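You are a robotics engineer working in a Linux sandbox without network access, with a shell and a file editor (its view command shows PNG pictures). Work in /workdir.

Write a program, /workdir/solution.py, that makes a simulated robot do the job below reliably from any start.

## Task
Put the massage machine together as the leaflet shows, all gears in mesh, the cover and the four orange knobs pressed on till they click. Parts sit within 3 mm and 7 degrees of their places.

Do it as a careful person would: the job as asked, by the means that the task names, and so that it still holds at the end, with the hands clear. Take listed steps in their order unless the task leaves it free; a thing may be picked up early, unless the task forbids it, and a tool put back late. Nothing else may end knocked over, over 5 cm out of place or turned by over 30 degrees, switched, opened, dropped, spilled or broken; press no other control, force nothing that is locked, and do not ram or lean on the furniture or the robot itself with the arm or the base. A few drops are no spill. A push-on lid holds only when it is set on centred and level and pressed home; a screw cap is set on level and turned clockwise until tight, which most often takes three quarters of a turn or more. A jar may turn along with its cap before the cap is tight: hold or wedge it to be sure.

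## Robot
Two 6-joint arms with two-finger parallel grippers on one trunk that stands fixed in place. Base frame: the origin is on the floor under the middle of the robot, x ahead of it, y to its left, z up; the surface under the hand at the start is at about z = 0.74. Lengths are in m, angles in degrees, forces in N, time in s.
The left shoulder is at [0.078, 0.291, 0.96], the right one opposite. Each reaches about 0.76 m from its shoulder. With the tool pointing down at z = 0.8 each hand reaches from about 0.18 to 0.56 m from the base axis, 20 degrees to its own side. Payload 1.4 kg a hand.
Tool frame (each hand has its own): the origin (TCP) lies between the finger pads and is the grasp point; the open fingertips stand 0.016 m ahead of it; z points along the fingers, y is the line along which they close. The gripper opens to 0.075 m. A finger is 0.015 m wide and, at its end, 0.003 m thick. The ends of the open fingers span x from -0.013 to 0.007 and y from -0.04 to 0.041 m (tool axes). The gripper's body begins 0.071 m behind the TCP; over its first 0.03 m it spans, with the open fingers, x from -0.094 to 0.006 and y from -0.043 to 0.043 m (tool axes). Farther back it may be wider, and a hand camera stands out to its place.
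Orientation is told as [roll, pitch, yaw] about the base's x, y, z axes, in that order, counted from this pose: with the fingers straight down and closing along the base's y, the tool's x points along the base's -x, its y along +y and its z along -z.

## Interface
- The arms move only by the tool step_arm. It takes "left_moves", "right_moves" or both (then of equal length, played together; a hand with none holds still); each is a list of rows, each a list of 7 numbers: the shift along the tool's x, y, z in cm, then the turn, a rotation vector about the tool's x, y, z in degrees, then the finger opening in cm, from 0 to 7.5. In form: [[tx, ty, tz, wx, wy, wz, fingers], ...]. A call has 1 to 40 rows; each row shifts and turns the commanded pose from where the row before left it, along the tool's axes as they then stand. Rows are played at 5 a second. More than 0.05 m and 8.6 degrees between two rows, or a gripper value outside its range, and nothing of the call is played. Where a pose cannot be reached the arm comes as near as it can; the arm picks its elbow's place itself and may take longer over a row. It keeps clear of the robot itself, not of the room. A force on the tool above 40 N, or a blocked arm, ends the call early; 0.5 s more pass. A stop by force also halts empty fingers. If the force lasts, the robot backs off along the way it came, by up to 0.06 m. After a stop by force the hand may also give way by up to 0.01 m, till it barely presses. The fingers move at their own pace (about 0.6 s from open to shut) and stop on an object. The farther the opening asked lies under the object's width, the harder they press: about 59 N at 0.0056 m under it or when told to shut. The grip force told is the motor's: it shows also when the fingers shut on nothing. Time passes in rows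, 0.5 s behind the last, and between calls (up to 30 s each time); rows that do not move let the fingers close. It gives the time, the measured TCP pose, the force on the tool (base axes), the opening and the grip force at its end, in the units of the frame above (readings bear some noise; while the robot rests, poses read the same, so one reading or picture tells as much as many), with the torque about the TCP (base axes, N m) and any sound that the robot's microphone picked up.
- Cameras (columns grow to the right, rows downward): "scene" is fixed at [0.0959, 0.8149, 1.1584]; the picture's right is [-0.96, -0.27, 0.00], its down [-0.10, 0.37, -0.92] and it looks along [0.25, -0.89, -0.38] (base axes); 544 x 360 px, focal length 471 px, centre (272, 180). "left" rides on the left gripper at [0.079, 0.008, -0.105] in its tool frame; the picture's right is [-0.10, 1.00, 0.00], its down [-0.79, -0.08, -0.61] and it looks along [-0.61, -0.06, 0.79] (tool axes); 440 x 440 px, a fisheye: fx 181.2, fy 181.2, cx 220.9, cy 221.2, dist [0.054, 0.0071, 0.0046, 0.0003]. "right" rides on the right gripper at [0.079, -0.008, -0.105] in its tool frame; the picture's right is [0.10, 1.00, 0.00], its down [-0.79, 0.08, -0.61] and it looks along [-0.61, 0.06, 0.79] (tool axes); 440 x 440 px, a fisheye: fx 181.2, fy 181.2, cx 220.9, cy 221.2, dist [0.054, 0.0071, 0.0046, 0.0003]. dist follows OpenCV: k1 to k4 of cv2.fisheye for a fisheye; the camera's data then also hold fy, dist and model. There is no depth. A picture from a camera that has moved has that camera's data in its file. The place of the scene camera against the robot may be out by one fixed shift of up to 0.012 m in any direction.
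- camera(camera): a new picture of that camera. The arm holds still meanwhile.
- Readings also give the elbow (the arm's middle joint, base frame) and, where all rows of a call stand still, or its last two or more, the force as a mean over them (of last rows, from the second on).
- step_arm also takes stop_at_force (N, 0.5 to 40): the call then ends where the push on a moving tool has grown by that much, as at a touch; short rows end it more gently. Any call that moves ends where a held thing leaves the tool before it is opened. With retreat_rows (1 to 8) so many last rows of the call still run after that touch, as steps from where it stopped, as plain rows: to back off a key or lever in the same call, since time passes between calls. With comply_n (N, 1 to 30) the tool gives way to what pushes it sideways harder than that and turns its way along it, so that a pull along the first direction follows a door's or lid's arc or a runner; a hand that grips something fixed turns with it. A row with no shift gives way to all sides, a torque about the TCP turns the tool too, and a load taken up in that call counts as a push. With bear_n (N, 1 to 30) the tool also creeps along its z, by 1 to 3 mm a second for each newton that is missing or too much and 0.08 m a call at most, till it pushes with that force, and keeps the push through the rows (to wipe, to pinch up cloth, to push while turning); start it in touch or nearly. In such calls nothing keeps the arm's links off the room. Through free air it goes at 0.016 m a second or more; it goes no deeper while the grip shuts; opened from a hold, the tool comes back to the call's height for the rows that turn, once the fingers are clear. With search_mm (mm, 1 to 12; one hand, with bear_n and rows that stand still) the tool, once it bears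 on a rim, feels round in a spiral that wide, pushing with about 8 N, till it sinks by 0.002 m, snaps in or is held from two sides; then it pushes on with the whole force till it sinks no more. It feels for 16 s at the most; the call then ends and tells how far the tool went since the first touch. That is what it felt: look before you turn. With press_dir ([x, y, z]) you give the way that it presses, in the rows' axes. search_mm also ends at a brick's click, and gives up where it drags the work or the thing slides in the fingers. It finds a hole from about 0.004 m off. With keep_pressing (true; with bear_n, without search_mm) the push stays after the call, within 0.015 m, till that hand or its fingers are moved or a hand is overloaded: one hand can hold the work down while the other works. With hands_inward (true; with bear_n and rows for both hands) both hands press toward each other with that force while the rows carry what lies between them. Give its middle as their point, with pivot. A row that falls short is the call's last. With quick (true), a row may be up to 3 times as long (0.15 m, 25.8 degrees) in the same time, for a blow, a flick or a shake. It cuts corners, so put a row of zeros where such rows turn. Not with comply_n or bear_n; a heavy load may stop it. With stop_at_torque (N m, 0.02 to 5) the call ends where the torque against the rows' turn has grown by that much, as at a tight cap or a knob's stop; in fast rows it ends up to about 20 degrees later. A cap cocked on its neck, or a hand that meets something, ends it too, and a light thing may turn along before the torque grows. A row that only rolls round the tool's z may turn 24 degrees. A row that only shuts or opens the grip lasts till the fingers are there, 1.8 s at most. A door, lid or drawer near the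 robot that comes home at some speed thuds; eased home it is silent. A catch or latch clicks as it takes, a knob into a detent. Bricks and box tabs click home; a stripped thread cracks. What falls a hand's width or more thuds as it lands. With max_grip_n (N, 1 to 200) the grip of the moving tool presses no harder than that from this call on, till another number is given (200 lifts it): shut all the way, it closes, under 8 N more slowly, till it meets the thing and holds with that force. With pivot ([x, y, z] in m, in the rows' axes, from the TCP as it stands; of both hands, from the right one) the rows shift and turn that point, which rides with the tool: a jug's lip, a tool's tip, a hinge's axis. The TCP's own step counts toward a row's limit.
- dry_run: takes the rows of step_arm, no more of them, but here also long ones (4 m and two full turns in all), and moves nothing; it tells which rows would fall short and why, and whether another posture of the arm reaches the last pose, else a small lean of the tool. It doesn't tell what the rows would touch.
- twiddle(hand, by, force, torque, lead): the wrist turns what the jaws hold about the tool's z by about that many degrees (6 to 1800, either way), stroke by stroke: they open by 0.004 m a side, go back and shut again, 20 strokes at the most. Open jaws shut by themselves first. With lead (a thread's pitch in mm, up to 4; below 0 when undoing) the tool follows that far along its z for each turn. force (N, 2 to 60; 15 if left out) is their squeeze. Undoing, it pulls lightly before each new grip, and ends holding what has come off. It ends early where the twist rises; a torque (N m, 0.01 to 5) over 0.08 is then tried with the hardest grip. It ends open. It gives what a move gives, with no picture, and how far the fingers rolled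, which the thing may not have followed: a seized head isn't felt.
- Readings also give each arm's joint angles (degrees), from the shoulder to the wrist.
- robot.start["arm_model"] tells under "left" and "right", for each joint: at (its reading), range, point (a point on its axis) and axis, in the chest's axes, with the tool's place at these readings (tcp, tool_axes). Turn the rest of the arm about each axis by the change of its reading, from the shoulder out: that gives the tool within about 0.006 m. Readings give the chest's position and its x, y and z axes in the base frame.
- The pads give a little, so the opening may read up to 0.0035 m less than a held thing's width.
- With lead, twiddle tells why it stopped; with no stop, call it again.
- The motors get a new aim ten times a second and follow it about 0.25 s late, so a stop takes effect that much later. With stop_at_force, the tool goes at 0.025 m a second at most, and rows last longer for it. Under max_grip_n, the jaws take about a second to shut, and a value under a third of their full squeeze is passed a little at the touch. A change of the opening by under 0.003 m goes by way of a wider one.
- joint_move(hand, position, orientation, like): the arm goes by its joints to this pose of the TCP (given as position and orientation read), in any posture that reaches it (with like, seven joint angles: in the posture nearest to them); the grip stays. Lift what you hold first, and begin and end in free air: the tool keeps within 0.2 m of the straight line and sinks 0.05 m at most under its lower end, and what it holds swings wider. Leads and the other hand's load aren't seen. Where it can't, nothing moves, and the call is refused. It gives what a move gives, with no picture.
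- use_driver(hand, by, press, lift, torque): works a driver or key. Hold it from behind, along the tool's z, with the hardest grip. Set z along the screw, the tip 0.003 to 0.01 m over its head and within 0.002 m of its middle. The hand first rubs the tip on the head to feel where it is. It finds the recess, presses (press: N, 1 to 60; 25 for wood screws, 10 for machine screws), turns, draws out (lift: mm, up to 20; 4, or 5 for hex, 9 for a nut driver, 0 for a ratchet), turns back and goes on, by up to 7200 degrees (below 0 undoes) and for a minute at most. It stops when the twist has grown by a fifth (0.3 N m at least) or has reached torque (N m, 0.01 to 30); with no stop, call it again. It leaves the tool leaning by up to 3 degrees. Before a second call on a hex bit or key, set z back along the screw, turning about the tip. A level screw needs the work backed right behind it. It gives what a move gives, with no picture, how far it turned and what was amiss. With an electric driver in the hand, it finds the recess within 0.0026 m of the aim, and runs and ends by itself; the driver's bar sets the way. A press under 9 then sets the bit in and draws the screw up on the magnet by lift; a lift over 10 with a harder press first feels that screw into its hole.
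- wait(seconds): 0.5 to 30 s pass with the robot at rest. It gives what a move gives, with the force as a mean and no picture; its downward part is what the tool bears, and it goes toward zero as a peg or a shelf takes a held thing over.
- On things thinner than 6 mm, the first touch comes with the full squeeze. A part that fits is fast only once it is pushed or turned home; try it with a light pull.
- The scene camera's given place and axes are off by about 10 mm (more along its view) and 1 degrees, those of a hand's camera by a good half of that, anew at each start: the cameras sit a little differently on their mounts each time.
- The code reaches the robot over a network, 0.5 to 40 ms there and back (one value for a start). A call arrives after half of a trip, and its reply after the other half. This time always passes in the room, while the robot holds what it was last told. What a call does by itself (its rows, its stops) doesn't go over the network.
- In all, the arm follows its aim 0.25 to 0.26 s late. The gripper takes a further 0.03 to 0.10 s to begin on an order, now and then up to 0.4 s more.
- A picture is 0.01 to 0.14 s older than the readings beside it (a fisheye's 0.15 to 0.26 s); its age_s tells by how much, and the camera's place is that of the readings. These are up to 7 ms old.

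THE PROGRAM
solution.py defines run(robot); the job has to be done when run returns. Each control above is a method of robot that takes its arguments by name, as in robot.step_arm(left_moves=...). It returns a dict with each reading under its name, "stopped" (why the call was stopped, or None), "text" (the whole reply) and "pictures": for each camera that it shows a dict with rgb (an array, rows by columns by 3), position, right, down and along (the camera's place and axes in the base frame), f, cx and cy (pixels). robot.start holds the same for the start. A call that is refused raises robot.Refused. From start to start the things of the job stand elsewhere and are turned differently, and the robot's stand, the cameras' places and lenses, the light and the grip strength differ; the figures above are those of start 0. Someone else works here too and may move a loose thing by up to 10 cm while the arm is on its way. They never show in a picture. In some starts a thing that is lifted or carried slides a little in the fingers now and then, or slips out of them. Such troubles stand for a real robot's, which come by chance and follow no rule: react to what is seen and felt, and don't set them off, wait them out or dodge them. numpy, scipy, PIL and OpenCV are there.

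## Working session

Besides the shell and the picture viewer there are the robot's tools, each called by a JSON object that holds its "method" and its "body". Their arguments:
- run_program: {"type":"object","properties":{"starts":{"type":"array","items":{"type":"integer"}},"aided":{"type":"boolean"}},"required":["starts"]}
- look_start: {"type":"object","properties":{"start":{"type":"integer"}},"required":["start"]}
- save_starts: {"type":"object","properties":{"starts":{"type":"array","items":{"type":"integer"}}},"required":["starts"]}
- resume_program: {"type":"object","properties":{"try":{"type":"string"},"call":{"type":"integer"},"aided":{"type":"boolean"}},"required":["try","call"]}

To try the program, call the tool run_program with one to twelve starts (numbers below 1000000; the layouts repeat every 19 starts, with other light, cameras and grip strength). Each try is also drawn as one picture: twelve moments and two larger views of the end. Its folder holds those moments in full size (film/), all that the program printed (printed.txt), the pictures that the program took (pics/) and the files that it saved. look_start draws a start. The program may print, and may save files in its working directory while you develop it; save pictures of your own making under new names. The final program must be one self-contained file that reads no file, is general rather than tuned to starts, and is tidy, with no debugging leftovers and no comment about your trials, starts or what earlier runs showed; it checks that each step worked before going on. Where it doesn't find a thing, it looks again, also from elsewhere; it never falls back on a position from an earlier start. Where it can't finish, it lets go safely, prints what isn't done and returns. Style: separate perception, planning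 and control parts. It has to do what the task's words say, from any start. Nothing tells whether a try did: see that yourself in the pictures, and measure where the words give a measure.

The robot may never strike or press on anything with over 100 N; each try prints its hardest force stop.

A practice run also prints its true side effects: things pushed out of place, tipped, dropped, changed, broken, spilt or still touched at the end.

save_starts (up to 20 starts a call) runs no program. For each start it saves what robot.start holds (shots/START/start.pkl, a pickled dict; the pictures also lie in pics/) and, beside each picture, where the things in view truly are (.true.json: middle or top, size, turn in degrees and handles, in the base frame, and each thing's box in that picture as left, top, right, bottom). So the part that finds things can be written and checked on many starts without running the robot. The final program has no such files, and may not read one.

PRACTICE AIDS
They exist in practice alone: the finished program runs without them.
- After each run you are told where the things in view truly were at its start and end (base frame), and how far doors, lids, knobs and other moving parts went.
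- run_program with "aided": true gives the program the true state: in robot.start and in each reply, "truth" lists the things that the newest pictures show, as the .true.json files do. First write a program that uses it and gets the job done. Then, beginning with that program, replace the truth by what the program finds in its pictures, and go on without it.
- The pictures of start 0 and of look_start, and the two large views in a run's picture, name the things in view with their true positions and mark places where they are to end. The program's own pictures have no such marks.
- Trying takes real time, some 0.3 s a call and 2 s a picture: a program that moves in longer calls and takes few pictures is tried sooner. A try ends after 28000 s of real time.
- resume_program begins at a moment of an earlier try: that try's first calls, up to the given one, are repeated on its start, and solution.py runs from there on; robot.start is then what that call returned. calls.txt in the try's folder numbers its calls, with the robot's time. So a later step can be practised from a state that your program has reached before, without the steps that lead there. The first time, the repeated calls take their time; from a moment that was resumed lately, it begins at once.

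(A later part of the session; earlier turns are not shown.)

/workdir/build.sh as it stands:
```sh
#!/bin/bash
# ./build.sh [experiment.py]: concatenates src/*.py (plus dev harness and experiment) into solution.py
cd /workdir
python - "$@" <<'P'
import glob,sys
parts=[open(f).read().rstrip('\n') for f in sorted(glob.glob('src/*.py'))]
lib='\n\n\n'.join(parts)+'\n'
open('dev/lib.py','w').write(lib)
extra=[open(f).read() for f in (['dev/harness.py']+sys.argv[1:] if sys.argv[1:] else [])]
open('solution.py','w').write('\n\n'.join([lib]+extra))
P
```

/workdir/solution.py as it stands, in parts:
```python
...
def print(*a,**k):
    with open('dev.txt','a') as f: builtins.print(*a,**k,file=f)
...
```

```bash
cd /workdir; cat src/00_head.py src/20_edges.py src/25_solids.py
```

```text
"""Assembles the massage machine with two arms and their hand cameras."""
import contextlib
import copy
import dataclasses
import functools
import itertools

import cv2
import numpy as np
from scipy.spatial.transform import Rotation
# ----------------------------------------------------------------------------
# Perception: pictures, and fitting the edges of a shape to them
# ----------------------------------------------------------------------------
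STEP, RIDGE, VALLEY, LIGHT, DARK, COOL, WARM, RED, GREY, NONE = range(10)  # how an edge looks, going inward
WIDE = ((8, 4), (5, 2), (3, 1), (2, 0.6))  # search range and tolerance of each pass, in pixels
NARROW = WIDE[1:]
WIDEST = ((12, 6),) + WIDE


class Picture:
    """A fisheye picture with its lens; `pose` is where the camera is believed to be."""

    def __init__(self, data, gains=(1, 1, 1)):
        u, _, v = np.linalg.svd(np.c_[data["right"], data["down"], data["along"]])
        self.told = pose(u @ v, np.array(data["position"]) * 1000)
        self.pose = self.told
        self.focal, self.dist = data["f"], np.array(data["dist"])
        self.centre = np.array([data["cx"], data["cy"]])
        self.rgb = cv2.GaussianBlur(np.asarray(data["rgb"], np.float32), (0, 0), 0.5) * np.float32(gains)
        rows, cols = np.indices(self.rgb.shape[:2])
        self.size = len(rows)
        self.inside = np.hypot(cols - (self.size - 1) / 2, rows - (self.size - 1) / 2) < self.size / 2 - 5
        self.usable = self.inside.copy()

    def _stretch(self, angle):
        return np.polyval(np.r_[self.dist[::-1], 1], angle ** 2)

    def project(self, points):
        """Pixels of points given in the camera's axes."""
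        r = np.hypot(points[..., 0], points[..., 1]) + 1e-12
        angle = np.arctan2(r, points[..., 2])
        return points[..., :2] * (self.focal * angle * self._stretch(angle) / r)[..., None] + self.centre

    def pixels(self, points):
        return self.project(apply(inv(self.pose), points))

    def rays(self, pixels):
        m = (np.asarray(pixels, float) - self.centre) / self.focal
        d = np.linalg.norm(m, axis=-1, keepdims=True) + 1e-12
        angle = d
        for _ in range(10):
            angle = d / self._stretch(angle)
        return np.concatenate([m * np.sin(angle) / d, np.cos(angle)], -1) @ self.pose[:3, :3].T

    def on_level(self, pixels, z):
        """Where the rays of these pixels meet a height."""
        rays = self.rays(pixels)
        return self.pose[:3, 3] + rays * (z - self.pose[2, 3]) / rays[..., 2:]

    def sample(self, pixels):
        p = np.asarray(pixels, np.float32)
        grid = p.reshape(-1, p.shape[-2], 2)
        out = cv2.remap(self.rgb, grid, None, cv2.INTER_CUBIC, borderMode=cv2.BORDER_REPLICATE)
        return out.reshape(p.shape[:-1] + (3,))

    def shows(self, pixels):
        p = np.clip(np.rint(pixels), 0, self.size - 1).astype(int)
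        return self.usable[p[..., 1], p[..., 0]]

    def steepness(self, points):
        """1 for points straight under the camera, 0 for those level with it."""
        return unit(self.pose[:3, 3] - points)[..., 2]

    def hide(self, outlines, grow=2):
        """Rules out what lies behind these polygons, given in the camera's axes."""
        mask = np.zeros(self.usable.shape, np.uint8)
        for corners in outlines:
            dense = np.linspace(corners, np.roll(corners, -1, 0), 5, endpoint=False, axis=1).reshape(-1, 3)
            cv2.fillPoly(mask, [np.rint(self.project(dense) * 16).astype(np.int32)], 1, shift=4)
        disc = cv2.getStructuringElement(cv2.MORPH_ELLIPSE, (2 * grow + 1,) * 2)
        self.usable = self.usable & (cv2.dilate(mask, disc) == 0)

    def without(self, clouds):
        """The same picture with the convex hulls of these clouds of points in the base frame ruled out."""
        outlines = []
        for cloud in clouds:
            cloud = apply(inv(self.pose), cloud)
            outlines.append(cloud[cv2.convexHull(self.project(cloud).astype(np.float32), returnPoints=False)[:, 0]])
        other = copy.copy(self)
        other.hide(outlines)
        return other

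    def without_platform(self, front):
        """The same picture with all ruled out that the robot's platform may hide."""
        pixels = np.stack(np.meshgrid(*[np.arange(2, self.size, 5)] * 2), -1)
        clear = np.all([apply(inv(front), self.on_level(pixels, z))[..., 0] > 2 for z in PLATFORM], 0)
        other = copy.copy(self)
        other.usable = self.usable & (cv2.resize(clear.astype(np.uint8), self.usable.shape) > 0)
        return other

    def table_gains(self):
        """Gains of the three colours that make the table grey."""
        points = np.stack(np.meshgrid(np.arange(250, 600, 10), np.arange(-250, 400, 10), TABLE), -1)[:, :, 0]
        pixels = self.pixels(points)
        colour = np.median(self.sample(pixels)[self.shows(pixels)], 0) + 1
        return colour.mean() / colour


def edge_candidates(picture, pixels, normals, kinds, reach, count):
    """Offsets and weights of the strongest matching edges across each point."""
    offsets = np.arange(-reach - 2.5, reach + 2.51, 0.5)
    across = pixels[:, None] + offsets[None, :, None] * normals[:, None]
    along = (normals[:, ::-1] * (1, -1))[:, None]
    colour = sum(picture.sample(across + t * along) for t in (-1.2, 0, 1.2)) / 3
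    grey = colour.mean(-1)
    d = colour[:, 6:-4] - colour[:, 4:-6]
    ridge = 0.6 * (grey[:, 5:-5] - (grey[:, 1:-9] + grey[:, 9:-1]) / 2)
    step, light, cool = np.sqrt((d ** 2).mean(-1)), d.mean(-1), 2.5 * (d[..., 2] - d[..., 0])
    looks = [step, ridge, -ridge, light, -light, cool, -cool, 0.8 * (d[..., 0] - d[..., 1]),
             np.maximum(cool, 0.7 * step)]
    row = np.arange(len(kinds))
    strength = np.stack(looks)[kinds, row]
    middle = strength[:, 1:-1]
    peaks = np.zeros_like(strength)
    peaks[:, 1:-1] = np.where((middle > strength[:, :-2]) & (middle >= strength[:, 2:]), middle, 0)
    peaks *= picture.shows(across[:, 5:-5]) / (grey[:, 5:-5] + 25)
    best = np.argsort(-peaks, 1)[:, :count]
    weights = np.clip((peaks[row[:, None], best] - 0.012) / 0.06, 0, 1)
    best = np.clip(best, 1, strength.shape[1] - 2)
    a, b, c = (strength[row[:, None], best + k] for k in (-1, 0, 1))
    return offsets[5 + best] + 0.5 * np.clip(0.5 * (a - c) / np.minimum(a - 2 * b + c, -1e-6), -0.5, 0.5), weights


class Fit:
    """A shape's pose in a camera's axes, the share of its edges found, and what they tell about the pose."""

    def __init__(self, seen):
        self.seen, self.score, self.count = seen, 0.0, 0
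        self.info, self.pull = np.zeros((6, 6)), np.zeros(6)
        self.tangents, self.kinds, self.found = np.zeros((0, 3)), np.zeros(0, int), np.zeros(0)

    def share(self, *kinds, least=30):
        """The score of some kinds of edge alone; it is low where few of them are in view."""
        found = self.found[np.isin(self.kinds, kinds)] if kinds else self.found
        return found.sum() / max(len(found), least)

    def both_ways(self, least):
        """The lower of the scores of the edges that run along the shape's x and along its y."""
        along = self.tangents[:, :2] ** 2
        return (self.found @ along / np.maximum(along.sum(0), least)).min()


def fit_edges(picture, seen, shape, spread, passes=WIDE, prior=None):
    """Moves a shape till its edges lie on the picture's; `spread` is the doubt about the prior pose."""
    prior = seen if prior is None else prior
    stiffness = np.linalg.inv(covariance(spread))
    fit = Fit(seen)
    for reach, tolerance in passes:
        points, tangents, kinds = shape(inv(fit.seen)[:3, 3])
        pixels = picture.project(apply(fit.seen, points))
        keep = picture.shows(pixels)
        if keep.sum() < 10:
            return Fit(seen)
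        points, tangents, kinds, pixels = points[keep], tangents[keep], kinds[keep], pixels[keep]
        normals = unit(picture.project(apply(fit.seen, points + 0.1 * tangents)) - pixels)[:, ::-1] * (1, -1)
        offsets, weights = edge_candidates(picture, pixels, normals, kinds, reach, 3 if reach < 6 else 5)

        def across(moved):
            return ((picture.project(apply(fit.seen, moved)) - pixels) * normals).sum(-1)

        slope = (across(points + 0.01 * np.eye(3)[:, None]) / 0.01).T
        jacobian = np.c_[slope, np.cross(points, slope)]
        for _ in range(4):
            errors = offsets - across(points)[:, None]
            likely = weights * np.exp(-0.5 * (errors / tolerance) ** 2)
            total = likely.sum(1) + 1e-9
            weighted = jacobian.T * (total / (total + 0.3)) / (2 * tolerance) ** 2
            fit.info, pull = weighted @ jacobian, weighted @ ((likely * errors).sum(1) / total)
            step = np.linalg.solve(fit.info + stiffness, pull - stiffness @ change(prior, fit.seen))
            fit.seen, fit.pull = fit.seen @ nudge(step), pull - fit.info @ step
        fit.tangents, fit.kinds, fit.found = tangents, kinds, likely.max(1)
        fit.score, fit.count = fit.found.mean(), len(points)
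    return fit


def best_fit(picture, guesses, shape, spread, passes=WIDE, prior=None):
    return max((fit_edges(picture, g, shape, spread, passes, prior) for g in guesses), key=lambda f: f.score)


def line(a, b, count, kind):
    a, b = np.array(a, float), np.array(b, float)
    points = a + (np.arange(count)[:, None] + 0.5) / count * (b - a)
    return points, np.tile(unit(b - a), (count, 1)), np.full(count, kind)


def arc(centre, radius, z, count, kind, start=0, end=360):
    a = np.radians(start + (end - start) * (np.arange(count) + 0.5) / count)
    points = np.c_[centre[0] + radius * np.cos(a), centre[1] + radius * np.sin(a), np.full(count, z)]
    return points, np.c_[-np.sin(a), np.cos(a), np.zeros(count)], np.full(count, kind)


def join(curves):
    return tuple(np.concatenate(part) for part in zip(*curves))


def only(curve, keep):
    return tuple(part[keep] for part in curve)


def rounded(a, b, radius, z, kind, gap=5.0):
    """Rectangle with half sides a and b and round corners."""
    curves = []
    for turn, (u, v) in enumerate(((a, b), (b, a), (a, b), (b, a))):
        side = [line((u, radius - v, z), (u, v - radius, z), max(2, int(2 * (v - radius) / gap)), kind)]
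        if radius:
            side.append(arc((u - radius, v - radius), radius, z, 5, kind, 0, 90))
        points, tangents, kinds = join(side)
        r = rot_z(turn * np.pi / 2).T
        curves.append((points @ r, tangents @ r, kinds))
    return join(curves)


def facing(curve, eye):
    """How far the upright wall under each point of an outline is turned to the eye."""
    view = unit(eye - curve[0])
    return curve[1][:, 1] * view[:, 0] - curve[1][:, 0] * view[:, 1]
# ----------------------------------------------------------------------------
# Perception: solids made of upright prisms, and which of their edges show
# ----------------------------------------------------------------------------
def circle(radius, centre=(0, 0), count=32):
    return arc(centre, radius, 0, count, STEP)[0][:, :2]


def oblong(a, b, radius=0.0, pieces=(8, 8)):
    """Outline of a rectangle with half sides a and b and round corners."""
    outline = []
    for turn, (u, v) in enumerate(((a, b), (b, a), (a, b), (b, a))):
        side = np.linspace((u, radius - v), (u, v - radius), pieces[turn % 2], endpoint=False)
        if radius:
            angles = np.linspace(0, np.pi / 2, 4 if radius > 3 else 1, endpoint=False)
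            side = np.vstack([side, (u - radius, v - radius) + radius * np.c_[np.cos(angles), np.sin(angles)]])
        outline.append(side @ rot_z(turn * np.pi / 2)[:2, :2].T)
    return np.vstack(outline)


def cog(teeth, root, tip, foot, crest):
    """Outline of a gear with a tooth on the x axis; foot and crest are the tooth's half widths."""
    flank = np.linspace((np.sqrt(root ** 2 - foot ** 2), -foot), (tip, -crest), 3)
    tooth = np.vstack([flank, flank[::-1] * (1, -1)])
    return np.vstack([tooth @ rot_z(2 * np.pi * k / teeth)[:2, :2].T for k in range(teeth)])


class Prism:
    """`look` is how its outline looks against other things, `crease` how it looks against its own solid."""

    def __init__(self, outline, low, high, look=STEP, crease=STEP, sides=True):
        self.outline, self.low, self.high = outline, low, high
        self.look, self.crease, self.sides = look, crease, sides

    def at(self, z, outline=None):
        outline = self.outline if outline is None else outline
        return np.c_[outline, np.full(len(outline), z)]

    def edges(self, eye):
        """Points, tangents, whether each is turned to the eye, and whether it is part of the prism's outline."""
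        ahead = np.roll(self.outline, -1, 0)
        middles, tangents = (self.outline + ahead) / 2, self.at(0, unit(ahead - self.outline))
        turned = facing((self.at(self.low, middles), tangents), eye)
        flips = np.sign(np.roll(turned, 1)) - np.sign(turned)
        always = np.ones(len(middles), bool)
        top, foot = np.sign(eye[2] - np.array([self.high, self.low]))
        rows = [(self.at(self.high, middles), top * tangents, always, top * turned < 0.05),
                (self.at(self.low, middles), foot * tangents, (turned > 0.08) | (foot < 0), foot * turned > 0)]
        if self.sides:
            upright = np.outer(np.where(flips > 0, 1, -1), (0, 0, 1))
            steep = np.hypot(*eye[:2]) > 0.15 * eye[2]
            rows += [(self.at(self.low + u * (self.high - self.low)), upright, (flips != 0) & steep, always)
                     for u in (0.2, 0.4, 0.6, 0.8)]
        return join(rows)


class Solid:
    """A part's shape. Called with the eye's place, it gives the edges that show from there."""

    CELL = 0.25

    def __init__(self, *prisms, marks=()):
        self.prisms, self.marks = prisms, marks
        self.height = max(p.high for p in prisms)
        self.radius = max(np.linalg.norm(p.outline, axis=1).max() for p in prisms)
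        self.base = prisms[0].at(0)
        self.half = int(self.radius / self.CELL) + 3
        self.relief = np.full((2 * self.half + 1,) * 2, -1.0, np.float32)
        for p in sorted(prisms, key=lambda p: p.high):
            corners = np.rint((p.outline / self.CELL + self.half) * 16).astype(np.int32)
            cv2.fillPoly(self.relief, [corners], float(p.high), shift=4)
        self.relief = cv2.erode(self.relief, np.ones((3, 3)))

    def _blocked(self, points, towards, steps):
        path = points[:, None] + steps[:, None] * towards[:, None]
        cells = np.clip(np.rint(path[..., :2] / self.CELL).astype(int) + self.half, 0, 2 * self.half)
        return ((self.relief[cells[..., 1], cells[..., 0]] > path[..., 2]) & (path[..., 2] > 0)).any(1)

    def all_edges(self, eye):
        rows, steps = [], np.geomspace(0.8, 1.6 * self.height, 24)
        for prism in self.prisms:
            points, tangents, turned, outer = prism.edges(eye)
            view = unit(eye - points)
            outward = unit(np.cross(tangents, view) + 1e-9)
            free = outer & ~self._blocked(points + 0.6 * outward, -view, steps)
            kinds = np.where(free, prism.look, prism.crease)
            rows.append((points, tangents, kinds, turned & (kinds != NONE)))
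        rows += [(*mark, np.ones(len(mark[0]), bool)) for mark in self.marks]
        points, tangents, kinds, shown = join(rows)
        shown[shown] = ~self._blocked(points[shown], unit(eye - points[shown]), steps)
        return points, tangents, kinds, shown

    def __call__(self, eye):
        *curve, shown = self.all_edges(eye)
        return only(curve, shown)

    def hulls(self):
        return [np.vstack([p.at(p.low), p.at(p.high)]) for p in self.prisms]


class Ball(Solid):
    """A ball with a flat foot."""

    def __init__(self, radius, centre, look):
        levels = centre + radius * np.array([0.45, 0.75, 0.92, 1.0])
        super().__init__(*[Prism(circle(radius * u, count=16), 0, z) for u, z in zip((1, 0.89, 0.66, 0.39), levels)])
        self.centre, self.look = np.array([0, 0, centre]), look

    def all_edges(self, eye):
        distance = np.linalg.norm(eye - self.centre)
        view = unit(eye - self.centre)
        u = unit(np.cross((0.6, 0.8, 0), view))
        axes = np.array([u, np.cross(view, u), view])
        points, tangents, kinds = arc((0, 0), self.radius * np.sqrt(1 - (self.radius / distance) ** 2),
                                      self.radius ** 2 / distance, 60, self.look)
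        points = points @ axes + self.centre
        return points, tangents @ axes, kinds, points[:, 2] > 0.3


class Lying(Solid):
    """A round solid on its side, with its top toward x; `origin` is a height on its axis."""

    def __init__(self, solid, origin):
        half = solid.height / 2
        super().__init__(Prism(oblong(half, solid.radius) + (half - origin, 0), 0, 2 * solid.radius))
        self.solid, self.foot = solid, pose(rot_y(90 * DEG), (-origin, 0, solid.radius))
        self.base = apply(self.foot, solid.base)

    def all_edges(self, eye):
        points, tangents, kinds, shown = self.solid.all_edges(apply(inv(self.foot), eye))
        return apply(self.foot, points), tangents @ self.foot[:3, :3].T, kinds, shown
```

```bash
cd /workdir; cat src/30_shapes.py src/40_calibration.py; ./build.sh; awk 'length>120{print FILENAME": "FNR}' src/*.py; python -m pyflakes solution.py 2>&1 | head
```

```text
# ----------------------------------------------------------------------------
# Perception: the shapes of the fingers and of the machine's parts
# ----------------------------------------------------------------------------
FINGER = np.array([(5.5, 0, 16), (5.5, 2.85, 16), (4.7, 7.1, -6.3), (6.4, 14.3, -29.3), (6.9, 23.2, -52.3),
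                   (6.9, 26, -62), (-20, 26, -62), (-60, 2.5, -62), (-51.8, 2.46, -35.3),
                   (-22.7, 0.33, -3.3), (-5.9, 0, 16)])
MOTOR_RING = (-15.1, 27.8)
POSTS = (-60.15, -15.05, 15.05, 60.15)


def nominal_mount(hand):
    along = unit(np.array([-0.61, -0.0612 * SIDE[hand], 0.79]))
    right = np.array([-0.1 * SIDE[hand], 0.995, 0])
    right = unit(right - along * (right @ along))
    return pose(np.c_[right, np.cross(along, right), along], (79, 8 * SIDE[hand], -105.2))


def gripper_outlines(opening):
    """Polygons in the tool's axes that cover the gripper in its own camera's picture."""
    outlines = [np.array([(7, -44, -60), (7, 44, -60), (-12, 50, -110), (-12, 34, -200),
                          (-12, -34, -200), (-12, -50, -110)], float)]
    for s in (1, -1):
        finger = (FINGER + (0, opening / 2, 0)) * (1, s, 1)
        outlines += [finger, np.vstack([finger[:6], (6.9, s * (opening / 2 + 1), -62)])]
    return outlines


def fingers_shape(opening):
    edges = (((5.5, 3.15, 14), (4.7, 7.1, -6.3), 7), ((4.7, 7.6, -8.3), (6.4, 14.3, -29.3), 8),
             ((6.4, 14.3, -29.3), (6.9, 23.2, -52.3), 10), ((5.5, 0.5, 16), (5.5, 1.1, 16), 3),
             ((-4.9, 0, 16), (3.5, 0, 16), 3), ((-22.7, 0.33, -3.3), (-6.9, 0, 15), 8),
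             ((-51.8, 2.46, -35.3), (-22.7, 0.33, -3.3), 10))
    points, tangents, kinds = join([line(a, b, n, LIGHT) for a, b, n in edges])
    points = points + (0, opening / 2, 0)
    both = join([(points, tangents, kinds), (points * (1, -1, 1), tangents * (-1, 1, -1), kinds)])
    return lambda eye: both


def seen_over_rim(points, eye):
    at_rim = points + (50 - points[:, 2:]) / (eye[2] - points[:, 2:]) * (eye - points)
    return (np.abs(at_rim[:, 0]) < 105) & (np.abs(at_rim[:, 1]) < 70)


def housing_shape():
    outer, inner = rounded(109.2, 74.45, 14.4, 50, COOL), rounded(106.7, 71.95, 11.9, 50, DARK)
    foot = rounded(107.6, 72.85, 14.4, 0.4, COOL, 6.5)
    wires = (((-39.7, -27.8), (-37.95, 11.9), 12), ((39.6, -27.8), (36, 17.9), 14), ((34, 20.5), (7.9, 29), 10))
    fittings = [arc(MOTOR_RING, 17.95, 18.05, 36, RIDGE)] + [line((*a, 8.3), (*b, 8.3), n, VALLEY) for a, b, n in wires]
    for s in (1, -1):
        fittings += [line((s * 27.9, -31.8, 18.2), (s * 27.9, -53.7, 18.2), 10, RIDGE),
                     line((s * 14, -29.8, 18.2), (s * 26, -29.8, 18.2), 6, RIDGE),
                     line((s * 14, -55.7, 18.2), (s * 26, -55.7, 18.2), 6, RIDGE)]
    fittings = join(fittings)

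    def shape(eye):
        return join([only(outer, facing(outer, eye) < -0.02), inner, only(foot, facing(foot, eye) > 0.05),
                     only(fittings, seen_over_rim(fittings[0], eye))])
    return shape


def closed_shape(drives, discs):
    """The housing with its cover on, and with drive gears and discs at these places."""
    lid, brim = rounded(110, 75, 14.3, 53.3, GREY, 4), rounded(110, 75, 14.3, 53.3, STEP)
    foot = rounded(107.6, 72.85, 14.4, 0.4, GREY, 6.5)
    top = Solid(Prism(oblong(10.5, 49.6, 1.6, (20, 4)), 53.3, 68),
                *[Prism(circle(11.1, drive[:2, 3], 24), 53.3, 59.2) for drive in drives],
                *[Prism(circle(8, drive[:2, 3], 12), 59.2, 69.2, NONE, NONE) for drive in drives])

    def shape(eye):
        edges = join([only(lid, facing(lid, eye) < -0.02), only(brim, facing(brim, eye) >= -0.02),
                      only(foot, facing(foot, eye) > 0.1), top(eye)])
        for disc, level in itertools.product(discs, (0, 6)):
            points = edges[0]
            share = np.maximum(disc[2, 3] + level - points[:, 2:], 0) / (eye[2] - points[:, 2:])
            edges = only(edges, np.linalg.norm((points + share * (eye - points) - disc[:3, 3])[:, :2], axis=1) > 45)
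        for disc in discs:
            high, low = (arc(disc[:2, 3], 42.6, disc[2, 3] + z, 56, DARK) for z in (6, 0))
            edges = join([edges, only(high, facing(high, eye) < 0), only(low, facing(low, eye) > 0.05)])
        return edges
    return shape


def disc_shape(disc, knob, places):
    """A disc with knobs at these places on it."""
    def shape(eye):
        balls = [(knob(eye - at), at) for at in places]
        return join([disc(eye)] + [(points + at, tangents, kinds) for (points, tangents, kinds), at in balls])
    return shape


def square_edges(eye):
    """The edges that show of the square end of a drive gear's shaft."""
    curves = []
    for turn in map(rot_z, np.arange(4) * np.pi / 2):
        shown = (eye @ turn)[:2] > 6
        side = [line((5.5, -5.5, 41.5), (5.5, 5.5, 41.5), 8, STEP)]
        side += [line((6, -6, 32), (6, 6, 32), 8, STEP)] if shown[0] else []
        side += [line((5.7, 5.7, 32.5), (5.7, 5.7, 40.5), 6, STEP)] if shown.any() else []
        curves.append([vectors @ turn.T for vectors in join(side)[:2]])
    return join(curves)


def square_votes(picture, seen):
    """How well the square end of a drive gear's shaft follows the picture's edges, turned on tooth by tooth."""
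    votes, shifts = [], np.array(list(itertools.product(np.linspace(-1, 1, 5), repeat=2)))[:, None]
    for tooth in range(6):
        turned = seen @ pose(rot_z(tooth * 15 * DEG))
        points, tangents = square_edges(inv(turned)[:3, 3])
        pixels = picture.project(apply(turned, points))
        along = picture.project(apply(turned, points + tangents)) - pixels

        def contrast(way):
            a, b = (np.log(np.maximum(picture.sample(pixels + shifts + s * way), 0) + 15) for s in (0.75, -0.75))
            return np.linalg.norm(a - b, axis=-1)

        right, wrong = contrast(unit(along)[:, ::-1] * (1, -1)), contrast(unit(along))
        agreement = np.hypot(right, wrong) ** 0.2 * np.cos(np.minimum(4 * np.arctan2(wrong, right), np.pi))
        votes.append((agreement @ (np.linalg.norm(along, axis=1) * picture.shows(pixels))).max())
    return np.array(votes)
# ----------------------------------------------------------------------------
# Perception: where the hands truly are, learnt from pictures of the housing
# ----------------------------------------------------------------------------
SLACK = np.radians([0.145, 0.055, 0.03, 0.047, 0.056, 0.05])  # half the play in each joint's gear


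class Calibration:
    """Kalman filter over both arms' reading errors and the housing's place on the table."""

    OFFSET, BASE, MOUNT, SAG, PLAY, DRIFT = (slice(6 * i, 6 * i + 6) for i in range(6))
    ARM_MEAN = np.r_[np.radians([0, 0.6, -0.4, 0, 0, 0]), 0, 0, -2.6, 0, -1.05 * DEG, 0, 0.55, [0] * 5,
                     np.radians([0, 0.042, 0.05, 0.475, 2.2, 0]), -SLACK, [0] * 6]
    ARM_SPREAD = np.r_[np.radians([1, 0.5, 0.5, 2.7, 2.3, 2.7]), 12, 4, 2, np.radians([0.35, 0.3, 0.2]),
                       0.3, 0.3, 0.5, [0.3 * DEG] * 3, np.radians([1e-4, 0.015, 0.05, 0.15, 0.3, 1e-4]),
                       [0.03 * DEG] * 6, [0.7] * 3, [0.09 * DEG] * 3]
    ARM = {"left": slice(0, 36), "right": slice(36, 72)}
    HOUSING = slice(72, 75)

    def __init__(self):
        self.state = np.r_[self.ARM_MEAN, self.ARM_MEAN, 400, 0, 0]
        self.doubt = np.diag(np.r_[self.ARM_SPREAD, self.ARM_SPREAD, 1, 1, 1] ** 2)
        self.mounts = {hand: nominal_mount(hand) for hand in SIDE}

    @property
    def housing(self):
        return flat(*self.state[self.HOUSING])

    def set_housing(self, place, spread=(50, 50, 0.3)):
        self.state[self.HOUSING] = place[0, 3], place[1, 3], yaw_of(place)
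        self.doubt[self.HOUSING, :] = self.doubt[:, self.HOUSING] = 0
        self.loosen_housing(spread)

    def loosen_housing(self, spread):
        self.doubt[self.HOUSING, self.HOUSING] += np.diag(np.square(spread))

    def travelled(self, hand, distance):
        """What a picture told about the small unexplained error fades as the arm moves on."""
        keep = np.exp(-(distance + 5) / 80)
        drift = np.arange(72)[self.ARM[hand]][self.DRIFT]
        self.state[drift] *= keep
        self.doubt[drift, :] *= keep
        self.doubt[:, drift] *= keep
        self.doubt[drift, drift] += (1 - keep ** 2) * self.ARM_SPREAD[self.DRIFT] ** 2

    def tool(self, hand, q, play=0.0, state=None):
        """True tool pose for read joint angles; `play` tells on which side each joint's slack lies."""
        x = (self.state if state is None else state)[self.ARM[hand]]
        bent = q + x[self.OFFSET] + x[self.SAG] * gravity_torques(links(hand, q)) + x[self.PLAY] * play
        shoulder = shift(60, 300 * SIDE[hand], 900)
        flange = shoulder @ nudge(x[self.BASE]) @ inv(shoulder) @ forward(hand, bent)
        return flange @ nudge(x[self.DRIFT] - (0, 0, 2.9, 0, 0, 0))

    def mount(self, hand, state=None):
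        x = (self.state if state is None else state)[self.ARM[hand]]
        return nudge(x[self.MOUNT]) @ self.mounts[hand]

    def camera(self, hand, q, play, state=None):
        return self.tool(hand, q, play, state) @ self.mount(hand, state)

    def joints(self, hand, tool, rounds=4):
        """Readings at which the tool truly has this pose, or None."""
        offset = self.state[self.ARM[hand]][self.OFFSET]
        aim = tool
        for _ in range(rounds):
            q = inverse(hand, aim)
            if q is None:
                return None
            q = q - offset
            aim = aim @ inv(self.tool(hand, q)) @ tool
        return q

    def _view(self, hand, q, play, state):
        """The housing's pose in the camera's axes, and its derivative by the state."""
        def seen(x):
            return inv(self.camera(hand, q, play, x)) @ flat(*x[self.HOUSING])

        here, jacobian = seen(state), np.zeros((6, 75))
        for i in np.r_[self.ARM[hand], self.HOUSING]:
            jacobian[:, i] = change(here, seen(state + 1e-5 * (np.arange(75) == i))) / 1e-5
        return here, jacobian

    def expect(self, hand, q, play):
        seen, jacobian = self._view(hand, q, play, self.state)
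        return seen, jacobian @ self.doubt @ jacobian.T

    def is_news(self, hand, q, play, fit):
        """Whether the housing is seen too far from where it was for an error of the arm to explain."""
        seen, doubt = self.expect(hand, q, play)
        miss = change(seen, fit.seen)
        return miss @ np.linalg.solve(doubt + np.linalg.pinv(fit.info), miss) > 30

    def learn(self, hand, q, play, fit):
        state = self.state
        for _ in range(5):
            seen, jacobian = self._view(hand, q, play, state)
            doubt = np.linalg.solve(np.eye(75) + self.doubt @ jacobian.T @ fit.info @ jacobian, self.doubt)
            miss = change(seen, fit.seen) + jacobian @ (state - self.state)
            before, state = state, self.state + doubt @ jacobian.T @ (fit.pull + fit.info @ miss)
            if np.abs(jacobian @ (state - before) * (1, 1, 1, 200, 200, 200)).max() < 3:
                break
        self.state, self.doubt = state, (doubt + doubt.T) / 2


def find_mount(picture, hand, opening):
    """The camera's place on the gripper, from the outline of the fingers."""
    prior = inv(nominal_mount(hand))
    along = nominal_mount(hand)[:3, 2]
    guesses = [prior @ pose(at=along * d + aside) for d in (-12, -6, 0, 6, 12)
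               for aside in ((0, 0, 0), (0, 5, 0), (0, -5, 0), (4, 0, 3), (-4, 0, -3))]
    fit = best_fit(picture, guesses, fingers_shape(opening), [6] * 3 + [0.006] * 3, prior=prior)
    return inv(fit.seen), fit.score
python3.13: No module named pyflakes
```

```bash
cd /workdir; ./build.sh; python - <<'E'
import ast,re,collections
s=open('solution.py').read();t=ast.parse(s)
names=set()
for n in ast.walk(t):
    if isinstance(n,(ast.FunctionDef,ast.ClassDef)): names.add(n.name)
    if isinstance(n,ast.Name) and isinstance(n.ctx,ast.Store): names.add(n.id)
    if isinstance(n,ast.Attribute) and isinstance(n.ctx,ast.Store): names.add(n.attr)
    if isinstance(n,ast.arg): names.add(n.arg)
print([n for n in sorted(names) if len(re.findall(r'\b'+n+r'\b',s))<2])
print(len(s.splitlines()),max(map(len,s.splitlines())))
E
rm -rf src_v8; cp -r src src_v8; cp solution.py solution_v8_clean.py; tail -12 solution.py
```

```text
['__call__']
2321 120
        return [seat.kind.name for seats in self.steps for seat in seats if not seat.done]


def run(robot):
    job = Job(robot)
    try:
        for seats in job.steps:
            job.do_step(seats)
    except Trouble as trouble:
        print(f"Stopped, because {trouble}. Not in place: {', '.join(job.left_to_do())}.")
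    finally:
        job.withdraw()
```

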